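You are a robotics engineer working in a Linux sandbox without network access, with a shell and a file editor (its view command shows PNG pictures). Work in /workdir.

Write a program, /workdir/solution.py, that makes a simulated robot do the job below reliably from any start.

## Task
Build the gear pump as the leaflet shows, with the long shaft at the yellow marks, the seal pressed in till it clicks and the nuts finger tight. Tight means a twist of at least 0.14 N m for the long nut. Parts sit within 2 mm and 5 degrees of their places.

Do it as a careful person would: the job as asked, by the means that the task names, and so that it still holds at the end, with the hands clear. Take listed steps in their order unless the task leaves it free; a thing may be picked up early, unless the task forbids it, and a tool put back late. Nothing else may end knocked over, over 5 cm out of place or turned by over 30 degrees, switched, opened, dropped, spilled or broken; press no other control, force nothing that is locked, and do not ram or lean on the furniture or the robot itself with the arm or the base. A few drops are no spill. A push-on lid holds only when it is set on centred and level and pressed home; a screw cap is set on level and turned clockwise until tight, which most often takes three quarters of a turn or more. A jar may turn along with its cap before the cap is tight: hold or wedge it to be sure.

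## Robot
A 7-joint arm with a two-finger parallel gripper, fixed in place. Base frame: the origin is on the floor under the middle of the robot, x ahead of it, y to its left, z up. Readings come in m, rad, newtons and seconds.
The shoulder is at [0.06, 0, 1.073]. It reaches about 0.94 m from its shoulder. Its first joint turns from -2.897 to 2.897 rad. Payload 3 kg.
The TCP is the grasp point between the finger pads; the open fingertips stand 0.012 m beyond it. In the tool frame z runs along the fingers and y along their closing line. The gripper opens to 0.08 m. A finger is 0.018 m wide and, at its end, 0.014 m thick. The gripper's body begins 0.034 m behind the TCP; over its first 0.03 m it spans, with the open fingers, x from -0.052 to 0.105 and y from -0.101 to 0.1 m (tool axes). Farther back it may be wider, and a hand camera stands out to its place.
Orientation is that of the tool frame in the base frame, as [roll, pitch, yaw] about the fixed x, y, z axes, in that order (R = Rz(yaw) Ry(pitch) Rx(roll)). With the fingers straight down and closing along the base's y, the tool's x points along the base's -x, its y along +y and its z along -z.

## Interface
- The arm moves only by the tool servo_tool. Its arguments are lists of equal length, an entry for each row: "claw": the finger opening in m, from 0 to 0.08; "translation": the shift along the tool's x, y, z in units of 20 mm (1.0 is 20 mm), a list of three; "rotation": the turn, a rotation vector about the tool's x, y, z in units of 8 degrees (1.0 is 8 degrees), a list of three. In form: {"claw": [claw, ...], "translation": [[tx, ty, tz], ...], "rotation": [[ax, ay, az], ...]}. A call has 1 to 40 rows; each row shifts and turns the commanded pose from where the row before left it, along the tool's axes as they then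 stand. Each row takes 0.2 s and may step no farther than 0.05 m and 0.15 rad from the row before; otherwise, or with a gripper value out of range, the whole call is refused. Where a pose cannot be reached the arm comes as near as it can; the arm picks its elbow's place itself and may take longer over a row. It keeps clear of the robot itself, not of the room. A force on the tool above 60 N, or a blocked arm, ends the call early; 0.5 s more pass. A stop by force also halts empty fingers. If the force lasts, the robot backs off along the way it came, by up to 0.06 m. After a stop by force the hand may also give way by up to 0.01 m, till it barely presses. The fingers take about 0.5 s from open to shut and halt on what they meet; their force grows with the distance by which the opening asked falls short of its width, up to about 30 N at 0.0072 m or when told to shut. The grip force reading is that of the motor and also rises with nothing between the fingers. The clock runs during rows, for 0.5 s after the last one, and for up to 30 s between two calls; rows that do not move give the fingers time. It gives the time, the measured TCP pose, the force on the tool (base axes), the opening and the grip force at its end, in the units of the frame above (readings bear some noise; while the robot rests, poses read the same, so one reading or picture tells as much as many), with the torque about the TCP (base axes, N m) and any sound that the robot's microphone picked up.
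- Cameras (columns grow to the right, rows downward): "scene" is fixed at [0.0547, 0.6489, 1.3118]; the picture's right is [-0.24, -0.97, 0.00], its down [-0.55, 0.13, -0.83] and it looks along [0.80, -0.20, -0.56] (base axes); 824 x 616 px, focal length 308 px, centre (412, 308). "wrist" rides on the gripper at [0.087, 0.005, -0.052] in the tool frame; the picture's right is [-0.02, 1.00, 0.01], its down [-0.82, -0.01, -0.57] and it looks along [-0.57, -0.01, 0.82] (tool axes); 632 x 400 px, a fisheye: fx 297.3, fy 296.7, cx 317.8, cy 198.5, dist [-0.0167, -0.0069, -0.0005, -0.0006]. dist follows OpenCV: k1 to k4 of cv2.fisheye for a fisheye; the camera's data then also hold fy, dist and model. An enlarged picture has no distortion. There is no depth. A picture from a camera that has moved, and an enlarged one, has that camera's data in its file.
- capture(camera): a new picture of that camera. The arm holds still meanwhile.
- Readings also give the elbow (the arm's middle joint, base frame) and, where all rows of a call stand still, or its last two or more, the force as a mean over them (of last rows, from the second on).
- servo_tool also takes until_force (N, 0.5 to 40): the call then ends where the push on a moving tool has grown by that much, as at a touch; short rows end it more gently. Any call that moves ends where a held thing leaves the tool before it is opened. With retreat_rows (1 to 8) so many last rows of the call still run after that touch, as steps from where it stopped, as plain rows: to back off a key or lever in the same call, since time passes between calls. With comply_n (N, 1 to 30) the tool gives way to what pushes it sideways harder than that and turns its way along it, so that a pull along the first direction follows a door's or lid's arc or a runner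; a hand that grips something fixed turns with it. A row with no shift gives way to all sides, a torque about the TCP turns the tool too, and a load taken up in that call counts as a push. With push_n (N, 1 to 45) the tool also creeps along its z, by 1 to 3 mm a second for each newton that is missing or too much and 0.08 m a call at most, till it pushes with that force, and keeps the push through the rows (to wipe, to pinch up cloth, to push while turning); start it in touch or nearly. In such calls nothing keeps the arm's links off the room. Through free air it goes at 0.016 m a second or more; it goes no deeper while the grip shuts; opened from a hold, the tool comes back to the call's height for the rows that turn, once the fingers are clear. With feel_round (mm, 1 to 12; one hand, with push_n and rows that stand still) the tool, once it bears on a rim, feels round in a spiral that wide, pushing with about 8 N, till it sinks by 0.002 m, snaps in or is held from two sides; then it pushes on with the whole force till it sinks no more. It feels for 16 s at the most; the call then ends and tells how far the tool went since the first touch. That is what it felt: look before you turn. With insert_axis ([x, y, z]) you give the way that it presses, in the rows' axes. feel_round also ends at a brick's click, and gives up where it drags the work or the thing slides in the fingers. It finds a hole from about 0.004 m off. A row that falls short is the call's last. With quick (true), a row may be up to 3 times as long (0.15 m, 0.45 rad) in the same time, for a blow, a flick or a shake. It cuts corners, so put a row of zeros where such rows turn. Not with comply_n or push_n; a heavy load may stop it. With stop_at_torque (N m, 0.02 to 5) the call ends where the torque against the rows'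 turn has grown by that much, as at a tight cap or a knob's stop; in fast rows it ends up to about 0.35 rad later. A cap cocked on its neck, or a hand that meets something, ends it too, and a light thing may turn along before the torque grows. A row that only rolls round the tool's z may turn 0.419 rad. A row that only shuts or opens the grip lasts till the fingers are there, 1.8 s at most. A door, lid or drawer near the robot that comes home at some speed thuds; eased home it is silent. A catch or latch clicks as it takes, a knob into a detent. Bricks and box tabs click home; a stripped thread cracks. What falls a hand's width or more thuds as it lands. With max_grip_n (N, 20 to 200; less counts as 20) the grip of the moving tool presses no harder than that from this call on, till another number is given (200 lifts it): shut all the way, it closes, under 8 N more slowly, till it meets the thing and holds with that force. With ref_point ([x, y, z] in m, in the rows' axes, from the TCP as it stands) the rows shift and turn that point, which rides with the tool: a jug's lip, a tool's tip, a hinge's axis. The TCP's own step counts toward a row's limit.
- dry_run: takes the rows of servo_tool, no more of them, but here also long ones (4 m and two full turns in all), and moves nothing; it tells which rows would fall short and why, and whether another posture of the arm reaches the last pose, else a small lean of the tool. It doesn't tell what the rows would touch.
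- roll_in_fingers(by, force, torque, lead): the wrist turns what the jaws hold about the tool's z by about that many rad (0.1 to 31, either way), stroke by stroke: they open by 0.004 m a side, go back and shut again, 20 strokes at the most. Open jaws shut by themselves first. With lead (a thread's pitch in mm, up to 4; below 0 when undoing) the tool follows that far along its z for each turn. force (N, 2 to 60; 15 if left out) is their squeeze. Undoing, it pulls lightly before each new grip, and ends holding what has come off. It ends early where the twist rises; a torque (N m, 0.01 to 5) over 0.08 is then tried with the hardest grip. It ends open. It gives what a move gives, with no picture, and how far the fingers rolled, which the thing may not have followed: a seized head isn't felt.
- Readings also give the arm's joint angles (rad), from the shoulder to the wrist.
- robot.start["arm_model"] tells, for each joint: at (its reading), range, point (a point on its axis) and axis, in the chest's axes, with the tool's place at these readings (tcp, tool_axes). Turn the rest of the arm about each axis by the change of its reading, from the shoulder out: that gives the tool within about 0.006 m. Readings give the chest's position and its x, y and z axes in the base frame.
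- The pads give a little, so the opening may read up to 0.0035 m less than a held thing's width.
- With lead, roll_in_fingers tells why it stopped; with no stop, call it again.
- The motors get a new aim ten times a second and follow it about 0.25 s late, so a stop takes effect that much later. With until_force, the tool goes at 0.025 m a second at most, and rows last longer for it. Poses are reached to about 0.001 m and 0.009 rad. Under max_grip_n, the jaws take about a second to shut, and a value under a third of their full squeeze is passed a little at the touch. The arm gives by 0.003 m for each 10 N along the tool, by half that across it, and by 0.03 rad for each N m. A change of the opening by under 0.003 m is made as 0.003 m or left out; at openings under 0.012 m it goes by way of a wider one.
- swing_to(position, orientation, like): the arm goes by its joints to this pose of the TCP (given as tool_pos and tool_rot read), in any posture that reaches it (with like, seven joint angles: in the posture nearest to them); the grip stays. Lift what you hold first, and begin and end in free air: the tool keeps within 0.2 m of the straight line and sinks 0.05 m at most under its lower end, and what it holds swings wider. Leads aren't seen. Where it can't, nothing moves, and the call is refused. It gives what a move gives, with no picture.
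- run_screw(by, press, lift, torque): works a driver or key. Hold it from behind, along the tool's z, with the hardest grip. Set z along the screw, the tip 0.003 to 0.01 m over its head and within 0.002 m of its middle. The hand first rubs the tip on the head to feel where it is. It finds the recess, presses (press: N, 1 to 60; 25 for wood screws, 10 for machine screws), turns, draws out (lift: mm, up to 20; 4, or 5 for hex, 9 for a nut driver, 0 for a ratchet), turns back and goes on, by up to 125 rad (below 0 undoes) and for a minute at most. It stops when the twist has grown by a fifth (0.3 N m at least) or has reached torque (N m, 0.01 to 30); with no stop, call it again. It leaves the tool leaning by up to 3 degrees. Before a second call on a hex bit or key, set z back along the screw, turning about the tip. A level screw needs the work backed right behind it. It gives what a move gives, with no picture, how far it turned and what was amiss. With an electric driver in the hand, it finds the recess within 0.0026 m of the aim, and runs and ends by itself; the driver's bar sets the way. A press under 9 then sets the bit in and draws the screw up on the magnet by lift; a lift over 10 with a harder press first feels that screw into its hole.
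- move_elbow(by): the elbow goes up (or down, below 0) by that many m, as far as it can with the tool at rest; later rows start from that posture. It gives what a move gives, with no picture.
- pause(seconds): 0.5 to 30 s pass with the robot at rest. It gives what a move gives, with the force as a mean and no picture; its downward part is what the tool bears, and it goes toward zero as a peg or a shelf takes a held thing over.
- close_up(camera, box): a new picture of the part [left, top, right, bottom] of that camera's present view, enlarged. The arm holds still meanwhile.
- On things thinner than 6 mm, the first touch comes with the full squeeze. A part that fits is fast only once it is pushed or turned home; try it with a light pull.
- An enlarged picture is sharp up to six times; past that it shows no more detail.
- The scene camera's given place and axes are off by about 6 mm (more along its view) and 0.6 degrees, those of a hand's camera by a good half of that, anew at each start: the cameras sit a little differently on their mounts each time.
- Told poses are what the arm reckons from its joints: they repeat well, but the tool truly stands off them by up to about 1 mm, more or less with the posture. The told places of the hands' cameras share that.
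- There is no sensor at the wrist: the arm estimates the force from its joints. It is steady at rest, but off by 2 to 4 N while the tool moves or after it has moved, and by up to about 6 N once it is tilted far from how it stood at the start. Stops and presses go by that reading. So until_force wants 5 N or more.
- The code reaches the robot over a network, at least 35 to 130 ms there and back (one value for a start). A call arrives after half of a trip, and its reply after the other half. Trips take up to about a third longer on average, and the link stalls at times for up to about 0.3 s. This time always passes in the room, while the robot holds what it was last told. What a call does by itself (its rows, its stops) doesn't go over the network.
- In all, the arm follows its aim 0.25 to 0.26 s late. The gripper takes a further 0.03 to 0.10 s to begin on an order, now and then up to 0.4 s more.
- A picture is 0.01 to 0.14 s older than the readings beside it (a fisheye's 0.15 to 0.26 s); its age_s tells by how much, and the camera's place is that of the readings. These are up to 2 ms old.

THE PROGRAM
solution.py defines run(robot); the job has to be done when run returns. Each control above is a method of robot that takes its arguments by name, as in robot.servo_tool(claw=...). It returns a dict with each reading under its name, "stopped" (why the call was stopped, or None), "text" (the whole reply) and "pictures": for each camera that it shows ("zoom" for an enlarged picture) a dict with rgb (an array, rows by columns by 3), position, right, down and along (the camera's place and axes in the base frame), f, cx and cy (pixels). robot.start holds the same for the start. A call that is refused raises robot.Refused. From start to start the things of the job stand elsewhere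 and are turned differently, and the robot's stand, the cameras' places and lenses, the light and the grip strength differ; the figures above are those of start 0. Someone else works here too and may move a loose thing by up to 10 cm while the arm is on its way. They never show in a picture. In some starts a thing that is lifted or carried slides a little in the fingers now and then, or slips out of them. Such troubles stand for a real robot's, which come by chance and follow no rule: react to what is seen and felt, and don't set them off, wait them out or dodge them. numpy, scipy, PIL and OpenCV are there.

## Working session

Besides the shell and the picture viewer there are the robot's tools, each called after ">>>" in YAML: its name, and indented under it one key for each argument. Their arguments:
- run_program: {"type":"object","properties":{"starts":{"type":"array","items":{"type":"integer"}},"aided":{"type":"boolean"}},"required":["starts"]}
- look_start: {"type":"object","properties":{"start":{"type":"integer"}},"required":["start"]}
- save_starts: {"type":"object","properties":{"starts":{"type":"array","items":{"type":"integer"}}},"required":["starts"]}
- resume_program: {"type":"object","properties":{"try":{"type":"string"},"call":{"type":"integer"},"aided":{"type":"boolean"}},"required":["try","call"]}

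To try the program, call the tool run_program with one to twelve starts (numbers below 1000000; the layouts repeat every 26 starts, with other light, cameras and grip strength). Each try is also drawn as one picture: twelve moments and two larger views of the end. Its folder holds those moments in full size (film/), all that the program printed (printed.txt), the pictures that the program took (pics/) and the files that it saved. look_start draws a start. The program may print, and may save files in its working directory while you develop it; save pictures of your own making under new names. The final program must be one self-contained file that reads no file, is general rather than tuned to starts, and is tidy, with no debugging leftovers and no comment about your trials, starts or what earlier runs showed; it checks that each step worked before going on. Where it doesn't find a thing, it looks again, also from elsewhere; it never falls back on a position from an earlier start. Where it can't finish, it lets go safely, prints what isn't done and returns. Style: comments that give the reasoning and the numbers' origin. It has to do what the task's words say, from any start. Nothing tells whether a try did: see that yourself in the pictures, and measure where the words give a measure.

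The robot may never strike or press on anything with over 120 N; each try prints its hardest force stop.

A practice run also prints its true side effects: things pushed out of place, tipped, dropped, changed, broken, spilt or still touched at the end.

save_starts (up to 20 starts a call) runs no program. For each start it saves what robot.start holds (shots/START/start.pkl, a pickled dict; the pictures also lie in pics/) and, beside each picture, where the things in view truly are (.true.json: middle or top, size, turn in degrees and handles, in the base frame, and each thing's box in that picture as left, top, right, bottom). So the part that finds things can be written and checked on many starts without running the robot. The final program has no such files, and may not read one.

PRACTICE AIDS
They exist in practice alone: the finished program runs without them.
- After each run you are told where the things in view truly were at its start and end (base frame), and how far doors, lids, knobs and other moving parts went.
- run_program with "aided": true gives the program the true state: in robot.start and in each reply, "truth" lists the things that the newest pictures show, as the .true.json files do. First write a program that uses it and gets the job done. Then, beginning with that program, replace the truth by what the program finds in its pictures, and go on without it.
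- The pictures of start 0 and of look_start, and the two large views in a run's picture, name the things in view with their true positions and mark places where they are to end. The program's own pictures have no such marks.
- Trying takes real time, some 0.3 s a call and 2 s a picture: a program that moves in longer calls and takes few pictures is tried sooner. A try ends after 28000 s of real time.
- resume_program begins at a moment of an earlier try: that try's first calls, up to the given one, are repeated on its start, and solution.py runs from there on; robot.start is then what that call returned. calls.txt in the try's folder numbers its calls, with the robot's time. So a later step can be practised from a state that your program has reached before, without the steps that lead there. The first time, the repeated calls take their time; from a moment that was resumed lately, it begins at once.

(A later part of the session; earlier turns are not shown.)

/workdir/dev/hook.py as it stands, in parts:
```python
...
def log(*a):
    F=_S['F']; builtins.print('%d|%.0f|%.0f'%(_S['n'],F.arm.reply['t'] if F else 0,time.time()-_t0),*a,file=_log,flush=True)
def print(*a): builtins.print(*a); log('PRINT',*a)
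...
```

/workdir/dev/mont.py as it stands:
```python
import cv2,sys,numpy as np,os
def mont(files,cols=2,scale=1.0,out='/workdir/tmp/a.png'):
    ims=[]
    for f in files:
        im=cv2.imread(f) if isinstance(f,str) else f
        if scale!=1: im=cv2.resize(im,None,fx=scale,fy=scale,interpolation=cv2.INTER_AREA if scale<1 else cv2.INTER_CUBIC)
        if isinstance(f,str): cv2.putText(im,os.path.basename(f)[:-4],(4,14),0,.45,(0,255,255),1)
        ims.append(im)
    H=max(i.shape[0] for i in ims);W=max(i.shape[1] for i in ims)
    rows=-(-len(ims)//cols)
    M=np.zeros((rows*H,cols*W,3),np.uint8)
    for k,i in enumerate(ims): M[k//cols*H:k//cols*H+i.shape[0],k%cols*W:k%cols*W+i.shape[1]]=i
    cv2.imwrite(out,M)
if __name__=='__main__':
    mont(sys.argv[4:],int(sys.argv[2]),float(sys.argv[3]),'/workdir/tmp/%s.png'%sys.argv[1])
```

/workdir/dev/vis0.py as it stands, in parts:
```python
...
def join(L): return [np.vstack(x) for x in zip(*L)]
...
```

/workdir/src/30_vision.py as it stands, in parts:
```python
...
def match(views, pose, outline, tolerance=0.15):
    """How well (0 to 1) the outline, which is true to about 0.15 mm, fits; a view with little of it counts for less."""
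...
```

View /workdir/tmp/a.png

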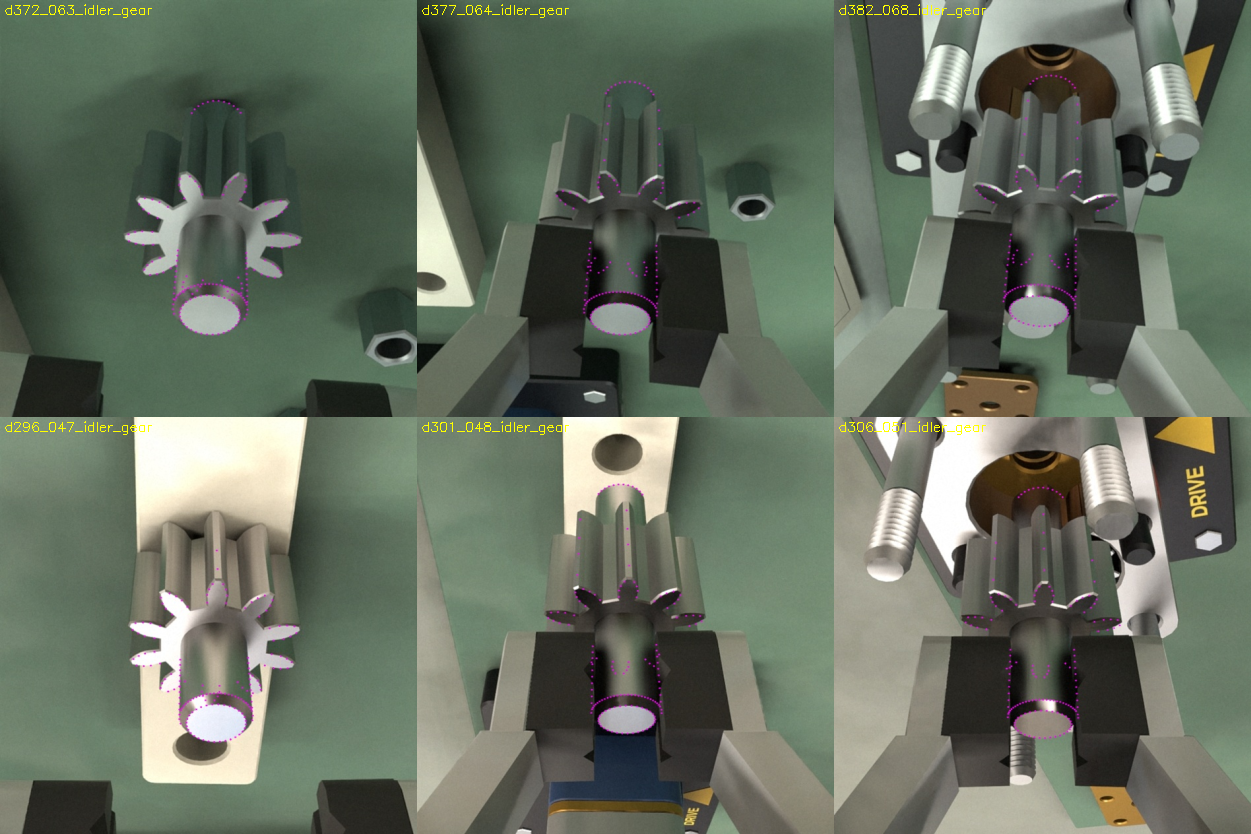

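```bash
cd /workdir && dev/lg 030_start220 | grep -n -A60 'STEP 2' | cut -c1-220 | head -64; python3 dev/mont.py a 4 0.5 $(ls runs/030_start220/d*dowel*.jpg | sed -n '1,12p')
```

```text
21:122|170|365 STEP 2 dowel
22-122|170|365 pick [262 6.5 -17.2]
23-127|178|371 see dowel 0.74 d [0 -0.3 0.4][0 0 0] J [262.3 6.3 -16.8]
24-132|185|381 see dowel 0.49 d [-0.2 -0.5 -0.1][0 1 0] J [262.2 6.3 14.6]
25-132|185|381 see dowel 0.49 d [-0.2 -0.5 -0.1][0 1 0] J [262.2 6.3 14.6]
26-132|185|381 held [-0.5 -0.2 20.6] [0 1 -1000] w 6.3 35.8
27-136|192|389 jig 0.72 [-0.1 -0.1 0.1][0 0 0]
28-137|192|390 see dowel 0.49 d [0.1 0 0][0 0 0] J [-0.3 20.5 37.6]
29-137|192|390 see dowel 0.61 d [-0.5 -3.6 0.5][269 -41 0] J [3.3 20 38.1]
30-149|210|441 press [-8.5 23.9 34.8] left 3.3 5.8/0 5.8/5 5.6/7 3.5/10 3.5/15 3.4/19 3.3/22 3.3/20 3.4/2
31-153|214|453 see dowel 0.40 d [0.3 -0.1 1][0 0 0] J [0.1 20.5 10.4]
32-153|214|453 see dowel 0.50 d [0.5 0.2 -1.3][-39 27 0] J [-0.1 20.8 13.1]
33-153|214|453 see dowel 0.34 d [0.3 0.1 -3.6][0 0 0] J [0 20.5 20.8]
34-153|214|453 tamp 3.7
35-169|235|519 press [-0 20.2 44] left 7.1 8.3/12 8.2/19 8.1/27 7.8/33 7.6/42 7.6/48 7.2/55 7.1/56 7.1/56 7.1/55 8.5/1
36-170|236|525 tamped 7.1
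37-174|241|535 ! servo_tool stopped in row 9: TOUCH9: TOUCH[0.1 20.6 52.4] [-1.1, -0.5, 2.2] 0.0201
38-174|244|535 PRINT dowel: a move through free air ended early (stopped in row 9: TOUCH); trying again
39-176|245|542 see dowel 0.05 d [-0.3 0.9 -2.6][0 0 0] J [-1 20.2 6.8]
40-176|245|542 see dowel 0.14 d [-0.4 -0.5 -12.5][0 0 0] J [0.3 19.7 1.9]
41-176|245|542 see dowel 0.09 d [-0.4 -0.7 -3.3][0 0 0] J [0.6 19.7 21.1]
42-176|245|542 PRINT dowel: the dowel is not to be seen in its place; trying again
43-213|288|589 see dowel 0.08 d [6.8 -9.4 0.2][0 0 0] J [-62.9 3.9 -7.7]
44-219|293|593 see dowel 0.09 d [5.8 1.9 2.6][0 0 0] J [-7.7 53.5 -13.4]
45-225|310|612 see dowel 0.24 d [-1.4 5.9 3.6][0 0 0] J [-377.7 -173.5 -32.3]
46-231|317|618 see dowel 0.03 d [-0 0.1 0][0 0 0] J [308.9 -2.8 -41.4]
47-237|324|623 see dowel 0.22 d [-0 1.3 -1][0 0 0] J [-371.9 -178.5 -40.6]
48-243|332|629 see dowel 0.58 d [5 4.4 0.8][0 0 0] J [310.4 -2.9 -24.5]
49-243|332|629 stock [('hou', 0.88, ([56., -168., -30])), ('sid', 0.87, ([-296., 12., -30])), ('sid', 0.86, ([-165., 11., -30])), ('cov', 0.86, ([-363., -108., -29])), ('sea', 0.84, ([322., -108., -36])), ('nut', 0.84, (
50-243|332|630 pick [338.2 -3.2 -16.9]
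51-247|341|635 see dowel 0.62 d [0.3 -0.4 -0.1][1 0 0] J [338.8 -3.3 -17]
52-252|348|646 see dowel 0.45 d [-0.1 0.4 -0.8][0 0 0] J [338.8 -3.9 14.8]
53-252|348|646 see dowel 0.45 d [-0.1 0.4 -0.9][0 0 0] J [338.7 -3.9 14.7]
54-252|348|646 held [-5.2 0.1 20.5] [296 -0 -955] w 6.6 35.4
55-256|355|657 jig 0.81 [0.7 -0.1 0.2][0 0 0]
56-257|355|659 see dowel 0.43 d [0.1 -0.1 0][0 1 0] J [-1.1 19.8 38.3]
57-257|355|659 see dowel 0.43 d [0.1 -0.1 0][0 1 0] J [-1.1 19.8 38.3]
58-266|367|696 press [-1.1 19.9 37.6] left 0.1 6.3/-0 4.2/1 3.7/5 2.5/9 0.6/10 0.6/15 0.1/17 -0.2/-2
59-270|371|701 see dowel 0.33 d [-0 -0.1 0.3][0 0 0] J [0.1 20.2 9.7]
60-270|371|701 see dowel 0.70 d [-0.1 -0.1 2.4][0 -1 0] J [0.2 20.2 16.8]
61-270|371|701 tamp 7.4
62-281|386|733 press [-0 20.2 44] left -0.7 6.7/5 6.7/11 4.1/16 2.2/21 -0.7/24 -0.2/0
63-282|387|734 tamped -0.7
64-282|387|734 STEP 3 dowel
65-282|387|736 PRINT dowel: the fingers find no room at the dowel; trying again
66-313|415|766 stock [('hou', 0.88, ([55., -168., -31])), ('sid', 0.87, ([-297., 12., -30])), ('sid', 0.86, ([-165., 11., -30])), ('cov', 0.86, ([-364., -108., -29])), ('sea', 0.84, ([321., -108., -36])), ('nut', 0.84, (
67-313|415|768 PRINT dowel: the fingers find no room at the dowel; trying again
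68-343|446|799 stock [('hou', 0.88, ([55., -168., -31])), ('sid', 0.87, ([-297., 12., -30])), ('sid', 0.86, ([-165., 11., -30])), ('cov', 0.86, ([-364., -108., -29])), ('sea', 0.84, ([321., -108., -36])), ('nut', 0.84, (
69-343|446|801 PRINT dowel: the fingers find no room at the dowel; trying again
70-373|471|829 stock [('hou', 0.88, ([55., -168., -31])), ('sid', 0.87, ([-297., 12., -30])), ('sid', 0.86, ([-165., 11., -30])), ('cov', 0.86, ([-364., -108., -29])), ('sea', 0.84, ([321., -108., -36])), ('nut', 0.84, (
71-373|471|831 PRINT dowel: the fingers find no room at the dowel; trying again
72-403|500|862 stock [('hou', 0.88, ([55., -168., -31])), ('sid', 0.87, ([-297., 12., -30])), ('sid', 0.86, ([-165., 11., -30])), ('cov', 0.86, ([-364., -108., -29])), ('sea', 0.84, ([321., -108., -36])), ('nut', 0.84, (
73-403|500|864 PRINT dowel: the fingers find no room at the dowel; trying again
74-433|532|897 stock [('hou', 0.88, ([55., -168., -31])), ('sid', 0.87, ([-297., 12., -30])), ('sid', 0.86, ([-165., 11., -30])), ('cov', 0.86, ([-364., -108., -29])), ('sea', 0.84, ([321., -108., -36])), ('nut', 0.84, (
75-433|532|899 PRINT dowel: the fingers find no room at the dowel; trying again
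76-463|558|927 stock [('hou', 0.88, ([55., -168., -31])), ('sid', 0.87, ([-297., 12., -30])), ('sid', 0.86, ([-165., 11., -30])), ('cov', 0.86, ([-364., -108., -29])), ('sea', 0.84, ([321., -108., -36])), ('nut', 0.84, (
77-463|558|929 PRINT dowel: the fingers find no room at the dowel; trying again
78-493|585|960 stock [('hou', 0.88, ([55., -168., -31])), ('sid', 0.87, ([-297., 12., -30])), ('sid', 0.86, ([-165., 11., -30])), ('cov', 0.86, ([-364., -108., -29])), ('sea', 0.84, ([321., -108., -36])), ('nut', 0.84, (
79-493|585|962 PRINT dowel: the fingers find no room at the dowel; trying again
80-523|617|994 stock [('hou', 0.88, ([55., -168., -31])), ('sid', 0.87, ([-297., 12., -30])), ('sid', 0.86, ([-165., 11., -30])), ('cov', 0.86, ([-364., -108., -29])), ('sea', 0.84, ([321., -108., -36])), ('nut', 0.84, (
81-523|617|997 PRINT dowel: the fingers find no room at the dowel; trying again
```

View /workdir/tmp/a.png

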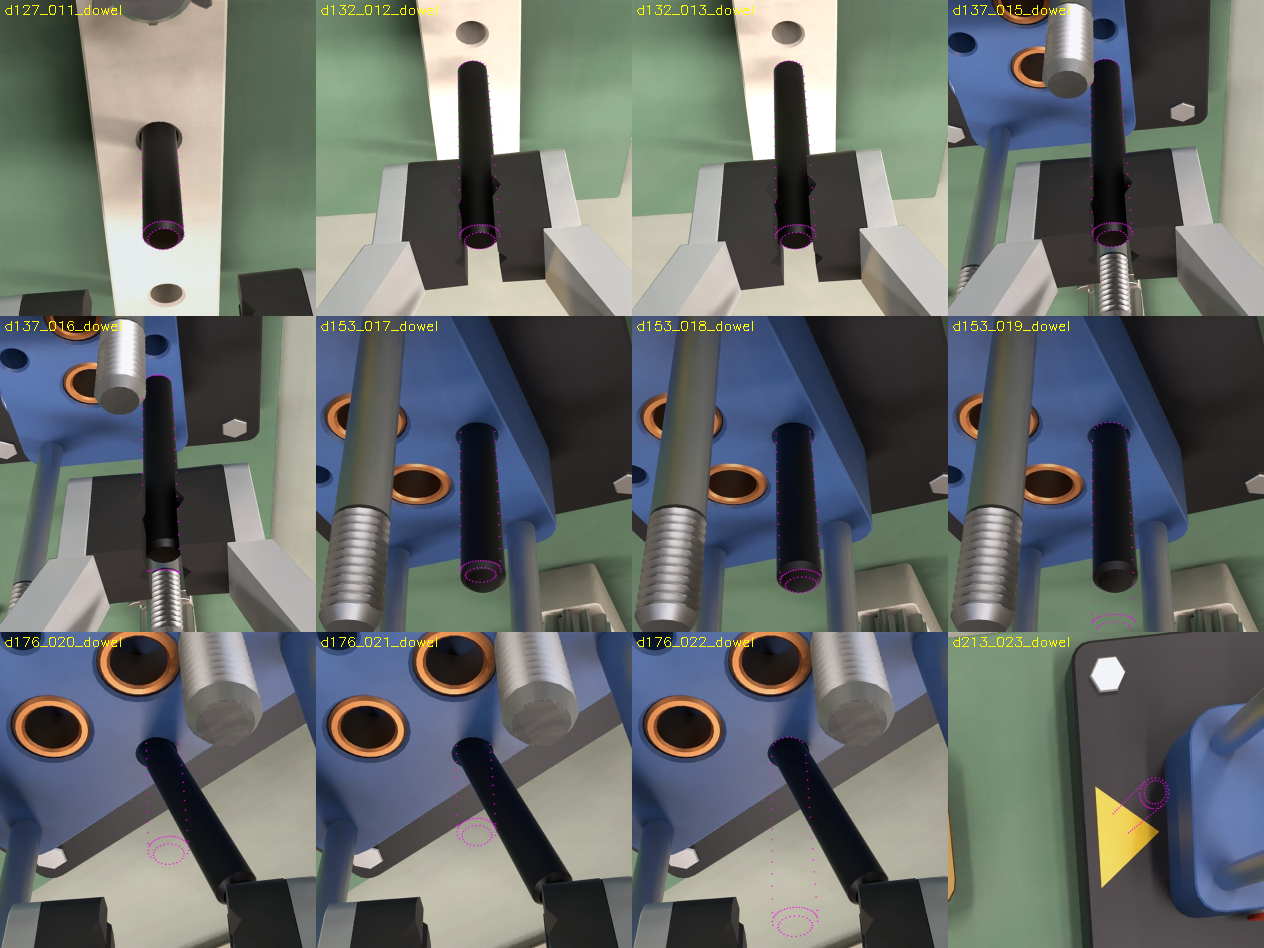

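```bash
cd /workdir && for r in $(ls runs | grep -E '^(028|030)'); do echo == $r; dev/lg $r | awk '/STEP 2 dowel/{f=1} /STEP 4/{f=0} f' | grep -E 'press|held' | sed -E 's/^[0-9|]+ //; s/press \[[^]]*\]//' | cut -c1-150; done
```

```text
== 028_start0
held [2.2 0.1 20.9] [-149 -0 -989] w 7.1 29.8
 left -0.3 6.2/0 3.9/2 3.6/7 3.3/9 2.4/13 1.4/15 0.9/18 0.8/19 -0.3/19 -0.4/1
 left -0.0 8.0/6 7.9/12 7.8/18 7.6/24 5.2/28 -0.0/29 0.2/3
held [7.4 0.2 18] [-511 -6 -860] w 6.9 30.0
 left 6.2 6.4/3 6.4/8 6.3/12 6.3/16 6.2/20 6.2/21 6.2/21 6.4/2
 left 6.0 6.1/2 6.1/6 6.1/11 6.0/15 6.1/19 6.0/20 6.0/22 6.1/4
 left 6.3 6.2/2 6.2/6 6.2/11 6.1/16 6.3/18 6.3/20 6.3/20 6.4/2
 left 6.6 6.6/2 6.6/7 6.5/11 6.7/15 6.7/19 6.6/19 6.6/21 6.6/1
 left 0.8 6.2/2 6.2/8 6.1/11 2.5/11 2.5/16 1.0/17 0.8/21 0.8/21 0.8/21 0.8/20 0.8/4
 left 0.3 10.2/2 8.4/8 8.2/15 8.1/20 8.0/28 7.9/35 7.2/42 6.8/47 6.7/51 6.3/52 5.9/51 5.6/52 5.2/51 4.9/52 4.7/53 4.5/52 4.3/53 4.1/52 4.0/52 3.6/52 3
== 028_start1
held [-0.2 0.1 21.8] [0 0 -1000] w 6.7 43.1
 left -0.7 6.2/-0 4.1/0 3.4/5 1.8/6 1.3/8 0.4/9 -0.7/12 -0.8/-4
 left -0.3 7.8/4 7.6/12 5.7/15 0.6/16 -0.3/22 0.7/-1
held [0.4 -0 21.2] [-1 9 -1000] w 7.0 43.2
 left 0.0 6.8/0 3.7/0 2.3/4 1.1/6 0.0/6 0.0/0
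 left -0.2 8.1/2 5.8/8 1.7/9 -0.2/14 -0.1/-0
== 028_start10
== 028_start2
held [0.3 -0.3 20.7] [-3 -5 -1000] w 6.4 60.9
 left -0.3 6.6/1 4.5/5 4.5/10 -0.3/7 -0.3/2
 left 0.4 7.5/6 3.9/9 0.4/9 0.4/2
held [5.8 -0.4 19.7] [-339 -2 -941] w 6.4 60.2
 left -1.1 6.8/3 7.0/8 2.0/5 1.4/10 -1.1/11 -1.1/3
 left 0.4 5.7/8 3.7/13 2.2/18 0.4/22 0.5/4
== 028_start20
held [-0.1 -0.2 21.1] [0 1 -1000] w 6.6 60.1
 left -0.0 5.9/-0 3.9/2 2.6/5 0.9/7 -0.0/8 -0.0/1
 left 0.2 8.2/5 6.6/9 2.2/10 0.2/15 0.3/1
held [3.2 -0.1 19.6] [-512 19 -859] w 6.6 60.0
 left 5.6 6.3/2 6.3/8 6.2/12 6.1/17 6.1/19 5.8/19 5.7/19 5.6/20 5.6/20 5.6/1
 left 1.8 5.3/1 5.3/6 5.2/11 1.7/11 1.6/18 1.6/20 1.8/20 1.8/3
 left 8.6 9.7/3 9.3/10 9.1/17 9.0/25 8.8/33 8.7/42 8.9/48 8.8/51 8.8/52 8.6/53 9.2/2
 left 8.3 9.0/6 9.0/12 8.8/21 8.7/29 8.5/36 8.4/45 8.3/50 8.3/53 8.3/51 8.3/51 9.0/2
 left 7.5 8.8/7 8.6/12 8.4/21 8.3/29 8.2/36 8.0/42 7.8/50 7.7/51 7.6/51 7.5/50 7.9/3
== 028_start5
held [5.2 -0.3 19] [-342 12 -940] w 6.7 50.1
 left -0.7 6.4/2 5.1/5 5.0/8 -0.7/4 -0.7/0
 left -0.2 6.1/6 2.9/6 -0.2/6 -0.1/-1
held [9.1 0.1 18.7] [-567 -1 -824] w 6.5 50.1
 left 2.9 3.0/1 2.9/3 2.9/4 2.9/1 2.9/1
held [0.6 0.1 21] [-1 -12 -1000] w 6.7 50.2
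 left -0.6 6.5/0 4.4/3 4.2/8 -0.6/5 -0.6/-1
 left -0.4 6.7/5 2.8/6 -0.4/7 -0.5/1
== 030_start208
== 030_start211
held [0.4 0.2 21.2] [-0 -0 -1000] w 6.6 33.9
 left 0.2 6.7/0 3.9/2 3.8/6 1.7/7 0.7/8 0.2/9 0.1/0
 left 0.4 8.3/6 7.2/11 3.9/14 0.5/16 0.4/24 0.7/1
held [0.7 -0.1 21.1] [-0 1 -1000] w 6.6 33.8
 left 0.4 6.3/0 3.4/1 2.6/5 1.9/7 0.4/10 0.4/1
 left 0.3 8.8/6 7.5/14 5.3/17 1.6/21 0.4/26 0.3/35 0.5/0
== 030_start212
held [-6.8 0.3 23.5] [295 -0 -955] w 6.7 37.0
 left 1.6 5.9/1 4.9/4 4.6/9 3.7/10 3.2/14 2.3/16 2.0/19 2.0/20 1.6/21 1.6/21 1.6/21 1.6/21 1.6/2
 left -0.4 9.1/6 8.9/12 8.7/18 8.6/25 7.3/30 6.0/35 3.3/39 -0.4/40 -0.3/2
held [-9.3 0.1 17.1] [565 1 -825] w 6.7 37.0
 left 2.6 3.8/3 2.6/4 2.6/8 2.6/8 2.6/7 2.7/3
held [-0.4 0.1 20.3] [0 0 -1000] w 7.0 36.9
 left 1.7 5.6/0 4.7/3 4.6/8 3.9/11 3.2/14 2.2/18 1.8/20 1.7/19 1.7/19 1.7/20 1.7/0
 left -0.4 8.8/5 8.4/12 8.2/19 7.5/25 6.5/31 2.8/33 -0.4/36 -0.2/2
== 030_start213
held [-3.3 0 19.9] [296 -0 -955] w 6.5 51.9
 left 0.7 5.8/1 3.9/3 3.9/7 3.3/9 2.6/13 1.9/16 1.0/19 0.9/20 0.7/21 0.7/21 0.6/2
 left 0.0 8.9/6 8.9/12 8.2/19 7.8/24 6.3/30 3.3/33 0.0/35 0.2/2
held [-8.1 -0 17.6] [565 -1 -825] w 6.7 51.3
 left 2.1 4.2/0 3.1/1 2.1/3 2.1/6 2.1/7 2.1/7 2.6/-1
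held [-0 -0 20.5] [-0 -0 -1000] w 6.7 52.3
 left 0.0 5.9/-1 3.8/2 3.4/6 2.4/8 1.7/12 0.7/15 0.0/16 0.0/-0
 left 0.1 8.3/8 8.2/15 7.4/21 6.2/26 1.8/27 0.1/31 0.2/3
== 030_start215
held [-5.1 -0.1 20.9] [296 -0 -955] w 6.5 66.4
 left 0.3 6.5/0 3.9/1 1.4/2 0.3/4 0.3/1
 left 0.3 8.2/6 4.5/6 0.5/9 0.3/10 0.3/2
held [-7.5 0 19.6] [435 -0 -900] w 6.5 66.3
 left -0.2 6.8/2 3.8/4 1.4/4 -0.2/4 -0.2/2
 left 0.2 7.4/5 2.7/7 0.2/7 0.5/2
== 030_start217
held [-2.9 -0.2 21.4] [150 -1 -989] w 6.7 64.1
 left 0.1 5.6/-2 3.5/1 1.1/3 0.8/4 0.1/5 0.1/2
 left 0.3 9.0/3 6.6/8 2.4/8 0.4/13 0.3/20 0.4/-0
held [-4.7 -0.3 21] [296 -0 -955] w 6.7 63.7
 left 0.1 5.5/-1 3.3/2 2.2/4 1.1/6 0.1/7 0.1/2
 left 0.5 8.6/4 6.6/9 2.2/8 0.5/14 0.5/20 0.6/28 0.5/36 0.5/43 0.5/49 0.5/51 0.5/51 0.7/-1
== 030_start218
== 030_start220
held [-0.5 -0.2 20.6] [0 1 -1000] w 6.3 35.8
 left 3.3 5.8/0 5.8/5 5.6/7 3.5/10 3.5/15 3.4/19 3.3/22 3.3/20 3.4/2
 left 7.1 8.3/12 8.2/19 8.1/27 7.8/33 7.6/42 7.6/48 7.2/55 7.1/56 7.1/56 7.1/55 8.5/1
held [-5.2 0.1 20.5] [296 -0 -955] w 6.6 35.4
 left 0.1 6.3/-0 4.2/1 3.7/5 2.5/9 0.6/10 0.6/15 0.1/17 -0.2/-2
 left -0.7 6.7/5 6.7/11 4.1/16 2.2/21 -0.7/24 -0.2/0
== 030_start221
== 030_start223
held [-0.2 0.1 21.2] [0 1 -1000] w 6.1 50.8
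 left -0.1 6.3/0 4.2/1 4.1/8 2.0/8 1.3/10 -0.1/14 -0.1/-2
 left 0.7 8.1/6 7.8/13 5.6/18 1.7/20 0.9/28 0.8/35 0.8/43 0.8/51 0.8/51 0.7/53 1.0/-0
held [0.3 0.3 21.3] [-2 -11 -1000] w 6.3 50.8
 left -0.1 6.7/-0 3.7/1 3.3/6 2.2/8 1.2/12 -0.1/14 -0.1/-0
 left 0.7 8.4/6 7.8/14 6.7/20 2.6/23 0.8/29 0.7/38 0.7/45 0.7/50 0.7/50 0.7/52 1.0/2
== 030_start230
held [-2.2 -0.1 20.8] [149 -1 -989] w 6.9 67.0
 left -0.3 6.4/-0 3.6/2 2.6/5 1.2/8 0.8/9 -0.3/11 -0.4/1
 left 0.0 7.6/4 6.5/11 3.0/12 0.0/14 0.2/0
held [-6.8 -0.1 19.8] [435 1 -900] w 6.6 67.4
 left -0.1 7.0/-0 3.9/2 2.9/6 2.1/8 1.1/11 -0.1/14 -0.2/-1
 left -0.0 7.8/5 7.3/13 4.6/16 -0.0/14 -0.0/0
== 030_start231
held [0.1 0.1 20.4] [-0 -1 -1000] w 6.7 40.1
 left 0.4 6.9/1 4.4/3 4.0/8 3.1/9 2.6/13 1.5/16 0.4/18 0.4/1
 left -0.5 7.5/5 7.3/11 7.1/19 5.4/24 2.2/26 -0.5/31 -0.3/0
held [0.1 -0.2 20.3] [-0 1 -1000] w 6.7 40.0
 left -0.2 6.5/1 4.2/2 3.8/6 1.8/8 0.6/11 -0.2/13 -0.2/-1
 left -0.2 6.6/4 6.4/13 3.0/16 -0.2/19 -0.0/1
```

```bash
cd /workdir && cat > dev/matches.py <<'E'
import glob,re,sys,collections
D=collections.defaultdict(list)
for f in sorted(glob.glob('/workdir/runs/%s*/log.txt'%sys.argv[1])):
    phase=None; best={}
    for l in open(f):
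        m=re.match(r'(\d+)\|\d+\|\d+ +(.*)',l)
        if not m: continue
        n,t=int(m[1]),m[2]
        if t.startswith('pick'): phase='hover'
        elif t.startswith('held'):
            if n in best: best[n]=(best[n][0],'held',best[n][2])
            phase='offer'
        elif t.startswith('press'): phase='place'
        elif t.startswith('PRINT') and phase!='offer': phase=None
        m=re.match(r'see ([a-z ]+) (\d\.\d+)',t)
        if m and phase: best[n]=(m[1],phase,max(float(m[2]),best.get(n,(0,0,0))[2]))
    for n,(k,p,q) in best.items(): D[k,p].append((q,f.split('start')[1].split('/')[0],n))
for k in sorted(D):
    v=sorted(D[k]); print(k,len(v),'med',v[len(v)//2][0],' '.join('%.2f@%s:%d'%x for x in v[:3]))
E
python3 dev/matches.py 030
```

```text
('bush', 'held') 28 med 0.61 0.53@223:101 0.55@208:109 0.55@208:140
('bush', 'hover') 36 med 0.7 0.23@230:72 0.51@220:103 0.58@223:96
('bush', 'offer') 28 med 0.62 0.52@208:144 0.53@208:113 0.53@208:166
('bush', 'place') 19 med 0.82 0.75@212:160 0.75@223:139 0.77@217:126
('cover', 'held') 6 med 0.6 0.58@211:360 0.60@215:393 0.60@223:383
('cover', 'hover') 6 med 0.69 0.62@231:363 0.65@215:388 0.68@211:355
('cover', 'offer') 6 med 0.66 0.60@211:365 0.63@223:388 0.64@213:471
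('cover', 'place') 6 med 0.6 0.56@211:380 0.56@223:402 0.59@213:486
('dowel', 'held') 20 med 0.46 0.33@215:162 0.36@212:170 0.37@212:218
('dowel', 'hover') 21 med 0.62 0.50@212:165 0.50@215:193 0.55@223:186
('dowel', 'offer') 20 med 0.43 0.35@215:203 0.37@211:173 0.37@223:196
('dowel', 'place') 18 med 0.66 0.45@223:208 0.50@220:153 0.55@212:262
('drive gear', 'held') 7 med 0.58 0.47@213:377 0.48@215:302 0.49@231:279
('drive gear', 'hover') 9 med 0.7 0.63@215:297 0.65@231:274 0.66@215:293
('drive gear', 'offer') 7 med 0.52 0.49@231:284 0.50@212:354 0.50@213:382
('drive gear', 'place') 7 med 0.71 0.61@213:394 0.69@212:368 0.71@223:317
('housing', 'held') 8 med 0.69 0.59@213:306 0.59@215:265 0.67@212:316
('housing', 'hover') 8 med 0.75 0.65@213:301 0.70@215:260 0.72@223:261
('housing', 'offer') 8 med 0.64 0.55@213:311 0.56@215:270 0.60@231:251
('housing', 'place') 7 med 0.66 0.56@213:329 0.58@215:288 0.58@231:269
('idler gear', 'held') 7 med 0.45 0.42@212:377 0.42@213:403 0.44@215:328
('idler gear', 'hover') 7 med 0.65 0.63@215:323 0.63@231:306 0.64@212:372
('idler gear', 'offer') 17 med 0.32 0.31@212:385 0.31@212:394 0.31@212:397
('idler gear', 'place') 6 med 0.68 0.44@215:353 0.60@213:426 0.62@211:320
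('nut', 'held') 20 med 0.62 0.50@223:586 0.54@223:640 0.55@223:694
('nut', 'hover') 21 med 0.73 0.02@223:546 0.59@215:598 0.63@211:571
('nut', 'offer') 20 med 0.67 0.57@223:591 0.59@213:640 0.60@215:608
('nut', 'place') 103 med 0.74 0.49@217:580 0.65@223:804 0.66@223:614
('seal', 'held') 7 med 0.48 0.44@223:412 0.47@213:496 0.48@211:390
('seal', 'hover') 7 med 0.65 0.60@213:491 0.60@223:407 0.61@211:385
('seal', 'offer') 6 med 0.55 0.52@211:436 0.52@215:428 0.52@223:417
('seal', 'place') 6 med 0.5 0.48@211:448 0.49@217:413 0.50@215:440
('side plate', 'held') 14 med 0.59 0.49@212:284 0.51@223:233 0.53@217:336
('side plate', 'hover') 14 med 0.66 0.61@223:348 0.62@217:331 0.62@231:209
('side plate', 'offer') 14 med 0.58 0.49@212:289 0.52@223:358 0.53@223:238
('side plate', 'place') 14 med 0.48 0.38@213:456 0.38@215:383 0.45@217:356
('washer', 'held') 25 med 0.51 0.42@215:577 0.43@211:550 0.44@215:551
('washer', 'hover') 25 med 0.64 0.47@215:546 0.49@211:545 0.57@211:519
('washer', 'offer') 24 med 0.55 0.45@211:529 0.45@223:530 0.46@211:503
('washer', 'place') 24 med 0.62 0.48@211:514 0.54@223:515 0.54@223:541
```

```bash
cd /workdir && dev/lg 030_start213 | grep -E '^(45[0-9])\|' | cut -c1-200; dev/lg 030_start215 | grep -E '^(38[0-4]|353|162)\|' | cut -c1-200; python3 dev/mont.py a 3 0.66 $(ls runs/030_start213/d456*.jpg | head -1) $(ls runs/030_start215/d383*.jpg| head -1) $(ls runs/030_start215/d353*.jpg| head -1) $(ls runs/030_start215/d162*.jpg| head -1) $(ls runs/030_start211/d448*.jpg| head -1) $(ls runs/030_start223/d208*.jpg| sed -n 2p)
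```

```text
452|625|1217 press [0.6 -0 36] left -0.3 24.2/-0 17.7/1 10.7/-0 5.1/-0 -0.3/1 0.2/-0
456|629|1223 see side plate 0.38 d [0.2 -0.1 -0.1][0 0 2] J [-0.2 0.1 24.9]
456|629|1224 see side plate 0.38 d [0.1 -0.1 -5.1][3 1 2] J [-0.1 0.1 24.9]
456|629|1224 see side plate 0.38 d [0.2 -0.1 -15][0 0 3] J [-0.2 0.1 24.9]
456|629|1224 STEP 9 cover
456|629|1224 pick [-399.7 -124.1 -31.7]
162|232|459 see dowel 0.33 d [-0 -0.1 -0.9][0 0 0] J [271.3 7 13.3]
162|232|459 see dowel 0.33 d [-0 -0.2 -1][0 0 0] J [271.3 7 13.2]
162|232|459 held [-5.1 -0.1 20.9] [296 -0 -955] w 6.5 66.4
353|501|957 see idler gear 0.44 d [0.3 -0.4 -0.3][0 0 1] J [12.8 0.3 13.2]
353|501|957 see idler gear 0.44 d [0.4 -0.5 -5.2][-3 -5 -5] J [12.6 0.4 13.2]
353|501|957 see idler gear 0.44 d [0.3 -0.5 -15.2][0 0 0] J [12.7 0.3 13.2]
353|501|957 STEP 8 side plate
353|501|957 pick [-306.6 11.2 -32]
383|541|1091 see side plate 0.38 d [-0 0.1 0.2][0 0 1] J [0 -0.1 25.3]
383|541|1091 see side plate 0.38 d [-0.1 0.1 -4.8][-2 3 1] J [0.1 -0.1 25.2]
383|541|1091 see side plate 0.38 d [-0.1 0.1 -14.8][-1 3 1] J [0.1 -0.1 25.3]
383|541|1091 STEP 9 cover
383|541|1091 pick [-229.3 -238.4 -31.8]
```

View /workdir/tmp/a.png

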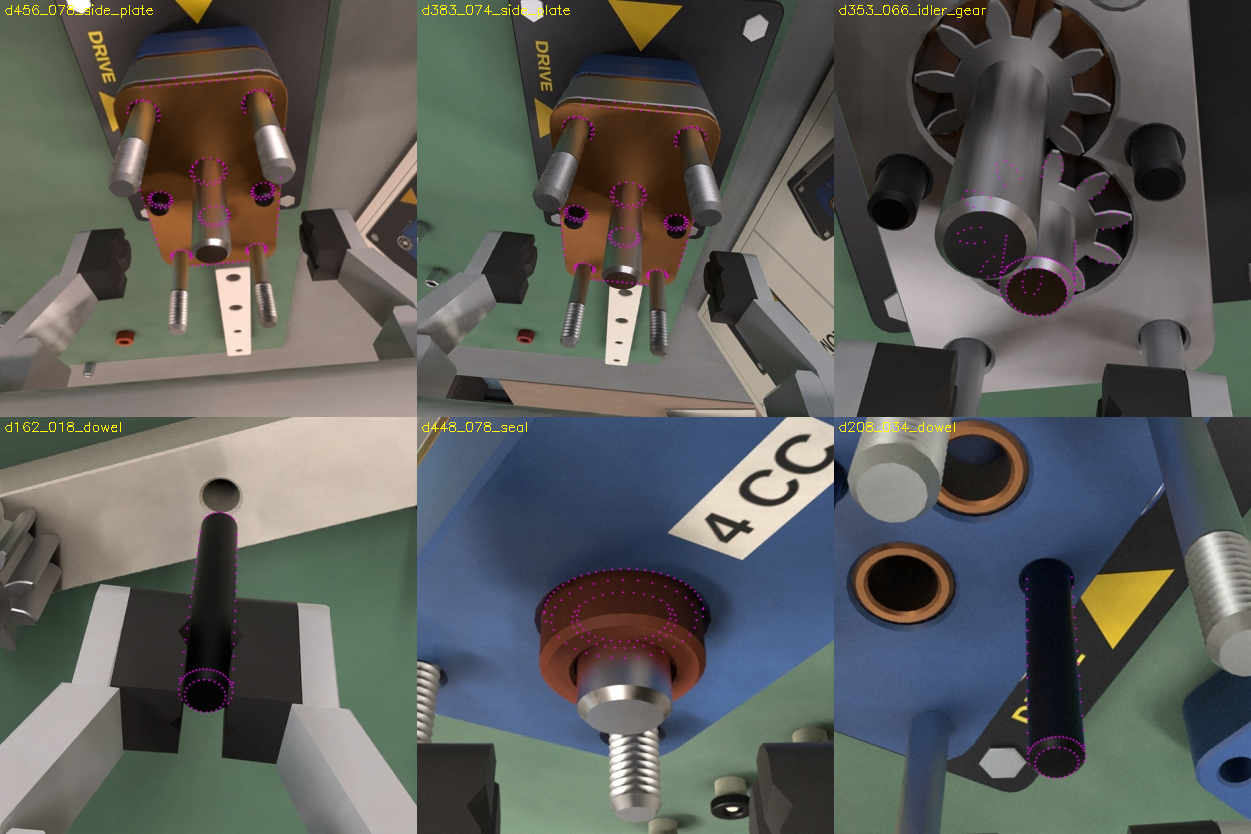

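```bash
cd /workdir && for r in 211 223 231; do echo == $r; dev/lg 030_start$r | awk '/STEP 18/{f=1} f' | grep -E 'roll_in|TORQUE| T ' | grep -v ' V roll' | sed -E 's/\(\[[^]]*\], [-0-9.]*, [0-9]*\), //g' | cut -c1-330 | tail -14; done; dev/lg 030_start217 | grep -E 'V servo|run_down|stopped' | head -30 | cut -c1-200
```

```text
== 211
825|1276|6036 T [(([-39 , 17.4, 58.7]), 148.0, 0)]
825|1276|6036 TORQUE 0.3 nut turned 0.9 deg jig -0.1 deg 
827|1277|6112 ! roll_in_fingers None fingers rolled: 0.995 | strokes: 1 [-39.6 -16.8 65.5] [0.9, -0.4, 0.6] 0.0205
829|1286|6113 T [(([-39.2, 17.5, 58.8]), 148.0, 0)]
830|1286|6114 T [(([-39.2, 17.5, 58.8]), 148.0, 0)]
830|1286|6115 TORQUE 0.4 nut turned -0.3 deg jig -0.0 deg 
832|1287|6216 ! roll_in_fingers None fingers rolled: 0.995 | strokes: 1 [-38.8 -18.7 64.8] [0.4, 0.3, 1.5] 0.0205
834|1300|6217 T [(([-39.5, 17.3, 58.9]), 148.0, 0)]
835|1300|6218 T [(([-39.5, 17.3, 58.9]), 148.0, 0)]
835|1300|6219 TORQUE 0.55 nut turned -0.1 deg jig -0.1 deg 
837|1302|6321 ! roll_in_fingers None fingers rolled: 0.995 | strokes: 1 [-40.4 -17.9 64.8] [-0.3, 0.8, 0.7] 0.0208
839|1316|6323 T [(([-39.1, 17.6, 58.9]), 148.0, 0)]
840|1316|6324 T [(([-39.1, 17.6, 58.9]), 148.0, 0)]
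840|1316|6325 TORQUE 0.8 nut turned 0.1 deg jig -0.0 deg 
== 223
800|1258|5165 T [(([38.9, -17.5, 56.5]), 49.0, 0)]
800|1258|5165 TORQUE 0.3 nut turned 0.2 deg jig -0.0 deg 
802|1260|5243 ! roll_in_fingers None fingers rolled: 0.995 | strokes: 1 [-38 -17.7 63.5] [0.3, -0.7, 0.7] 0.0199
804|1268|5245 T [(([38.9, -17.5, 56.7]), 49.0, 0)]
805|1268|5246 T [(([38.9, -17.5, 56.7]), 49.0, 0)]
805|1268|5246 TORQUE 0.4 nut turned 0.3 deg jig 0.0 deg 
807|1269|5379 ! roll_in_fingers None fingers rolled: 0.995 | strokes: 1 [-38 -17.7 63.4] [1.0, -0.9, -0.1] 0.0208
809|1284|5400 T [(([38.8, -17.2, 56.4]), 49.0, 0)]
810|1284|5403 T [(([38.8, -17.2, 56.4]), 49.0, 0)]
810|1284|5403 TORQUE 0.55 nut turned 0.3 deg jig -0.0 deg 
812|1286|5525 ! roll_in_fingers None fingers rolled: 0.995 | strokes: 1 [-38.3 -17.2 62.6] [-1.8, 0.0, 0.1] 0.0197
814|1300|5527 T [(([39 , -17.3, 56.7]), 49.0, 0)]
815|1300|5528 T [(([39 , -17.3, 56.7]), 49.0, 0)]
815|1300|5528 TORQUE 0.8 nut turned -0.1 deg jig 0.0 deg 
== 231
776|1223|4847 T [(([40.4, -18.1, 57.8]), 33.0, 0)]
776|1223|4847 TORQUE 0.3 nut turned 0.7 deg jig -0.0 deg 
778|1225|4974 ! roll_in_fingers None fingers rolled: 0.995 | strokes: 2 [-40.3 -18.5 66.1] [0.3, 0.2, 1.3] 0.0204
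780|1240|4976 T [(([40.6, -18.3, 57.7]), 33.0, 0)]
781|1240|4977 T [(([40.6, -18.3, 57.7]), 33.0, 0)]
781|1240|4977 TORQUE 0.4 nut turned 0.2 deg jig 0.0 deg 
783|1242|5099 ! roll_in_fingers None fingers rolled: 0.995 | strokes: 2 [-40.2 -19.4 65.7] [0.3, -1.1, 2.1] 0.0207
785|1257|5101 T [(([40.4, -18.3, 57.8]), 33.0, 0)]
786|1257|5102 T [(([40.4, -18.3, 57.8]), 33.0, 0)]
786|1257|5102 TORQUE 0.55 nut turned 0.1 deg jig -0.0 deg 
788|1258|5219 ! roll_in_fingers None fingers rolled: 0.995 | strokes: 2 [-40.2 -18.3 65.8] [1.2, 0.2, 1.0] 0.0222
790|1273|5221 T [(([40.7, -18.2, 57.9]), 33.0, 0)]
791|1273|5222 T [(([40.7, -18.2, 57.9]), 33.0, 0)]
791|1273|5222 TORQUE 0.8 nut turned -0.2 deg jig -0.0 deg 
546|735|2002 V servo_tool 12 [-41.6 18.6 74.3] [0.0, 0.0, -0.6] [0.01, 0.07, -0.09] 0.0123 q7 -0.10
547|739|2009 V servo_tool 3 [-41.6 18.6 74.3] [0.2, 0.2, -0.6] [0.0, 0.09, -0.08] 0.0182 q7 -0.09
551|742|2012 V servo_tool 2 [-41.2 18.5 75.4] [0.3, -1.0, -1.8] [0.1, 0.02, -0.13] 0.0182 q7 -0.10
551|743|2012 run_down 32.1
552|743|2027 V servo_tool 11 [-41.8 18.3 74.1] [0.1, 0.2, -0.7] [-0.02, 0.03, 0.03] 0.0123 q7 -3.03
553|747|2196 V servo_tool 13 [-41 18.6 73.2] [1.0, 1.2, -0.1] [-0.05, 0.06, -0.08] 0.0123 q7 1.82
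554|751|2239 V servo_tool 16 [-41.7 18.5 73.9] [1.1, -0.5, 0.8] [0.07, 0.19, -0.03] 0.012 q7 -3.10
555|756|2332 V servo_tool 14 [-41.2 18.6 73.1] [0.5, -0.9, -0.9] [-0.02, 0.15, -0.03] 0.012 q7 1.91
556|759|2362 V servo_tool 16 [-41.5 18.7 71.9] [0.1, -0.6, -1.0] [0.11, 0.14, 0.0] 0.0123 q7 -3.01
557|764|2484 V servo_tool 13 [-41.6 19 71.1] [0.1, 0.6, -1.3] [-0.02, 0.17, -0.07] 0.0123 q7 1.92
558|768|2536 V servo_tool 16 [-41.6 18.4 72.2] [0.6, -0.5, 0.7] [0.09, 0.08, 0.13] 0.012 q7 -2.99
559|773|2643 V servo_tool 13 [-41.3 18.7 71.2] [0.6, -1.3, -1.1] [0.11, 0.07, -0.1] 0.012 q7 1.93
560|776|2715 V servo_tool 16 [-41.8 18.5 70.2] [1.8, 0.2, -0.2] [-0.04, 0.16, -0.06] 0.0123 q7 -2.99
561|781|2973 V servo_tool 13 [-41.3 18.7 69.1] [0.9, 0.5, -1.6] [0.1, 0.25, 0.15] 0.0123 q7 1.92
562|786|3057 V servo_tool 16 [-41.7 18.1 70.2] [0.8, -0.7, 1.5] [-0.09, 0.38, 0.03] 0.012 q7 -3.00
563|791|3155 V servo_tool 13 [-41.3 18.5 69.3] [0.7, -0.1, -1.3] [-0.06, -0.02, -0.22] 0.012 q7 1.94
564|794|3192 V servo_tool 6 [-41.5 18.6 69.5] [1.6, 0.9, -0.5] [0.11, 0.22, -0.27] 0.012 q7 0.93
565|796|3246 ! servo_tool stopped in row 2: the torque grew by the amount asked2: the torque grew by the amount asked[-41.6 18.5 69.3] [1.1, 0.6, -0.8] 0.012
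565|796|3246 V servo_tool 2 [-41.6 18.5 69.3] [1.1, 0.6, -0.8] [0.26, -0.02, -0.04] 0.012 q7 1.47
566|798|3259 V servo_tool 3 [-41.6 18.5 69.3] [0.3, -0.1, -1.2] [0.26, 0.01, -0.05] 0.0182 q7 1.47
570|800|3263 V servo_tool 2 [-41.6 18.5 69.2] [0.2, -0.3, -1.1] [0.28, -0.01, -0.06] 0.0182 q7 1.47
570|802|3263 run_down 4.3
571|802|3290 V servo_tool 14 [-41.5 19.1 68.6] [0.6, -0.5, -1.7] [0.16, 0.26, 0.09] 0.0123 q7 -2.47
572|805|3358 V servo_tool 11 [-42.1 18.7 67.8] [1.8, -0.5, -1.7] [0.05, 0.27, -0.08] 0.012 q7 1.61
573|808|3369 V servo_tool 3 [-42.1 18.7 67.8] [0.9, 0.3, -0.8] [0.05, 0.13, -0.06] 0.0182 q7 1.60
577|811|3372 V servo_tool 2 [-42.1 18.9 67.8] [0.8, 0.2, -0.7] [0.05, 0.12, -0.06] 0.0182 q7 1.60
582|876|3857 V servo_tool 4 [-42 19 67.8] [1.8, -0.4, -1.8] [0.04, 0.39, -0.13] 0.0213 q7 -1.29
587|901|4036 V servo_tool 3 [-41.7 19 67.9] [0.8, -0.3, -0.9] [0.12, 0.27, 0.12] 0.0227 q7 1.51
588|902|4269 ! roll_in_fingers the twist at the wrist rose to the torque asked for fingers rolled: 1.065 | strokes: 5 | stopped: the twist at the wrist rose to the torque asked for [-41.5 18.5 68.6] [
592|941|4275 V servo_tool 4 [-41.5 18.3 88.7] [0.8, -0.3, -1.3] [-0.04, 0.16, -0.09] 0.0213 q7 -0.39
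```

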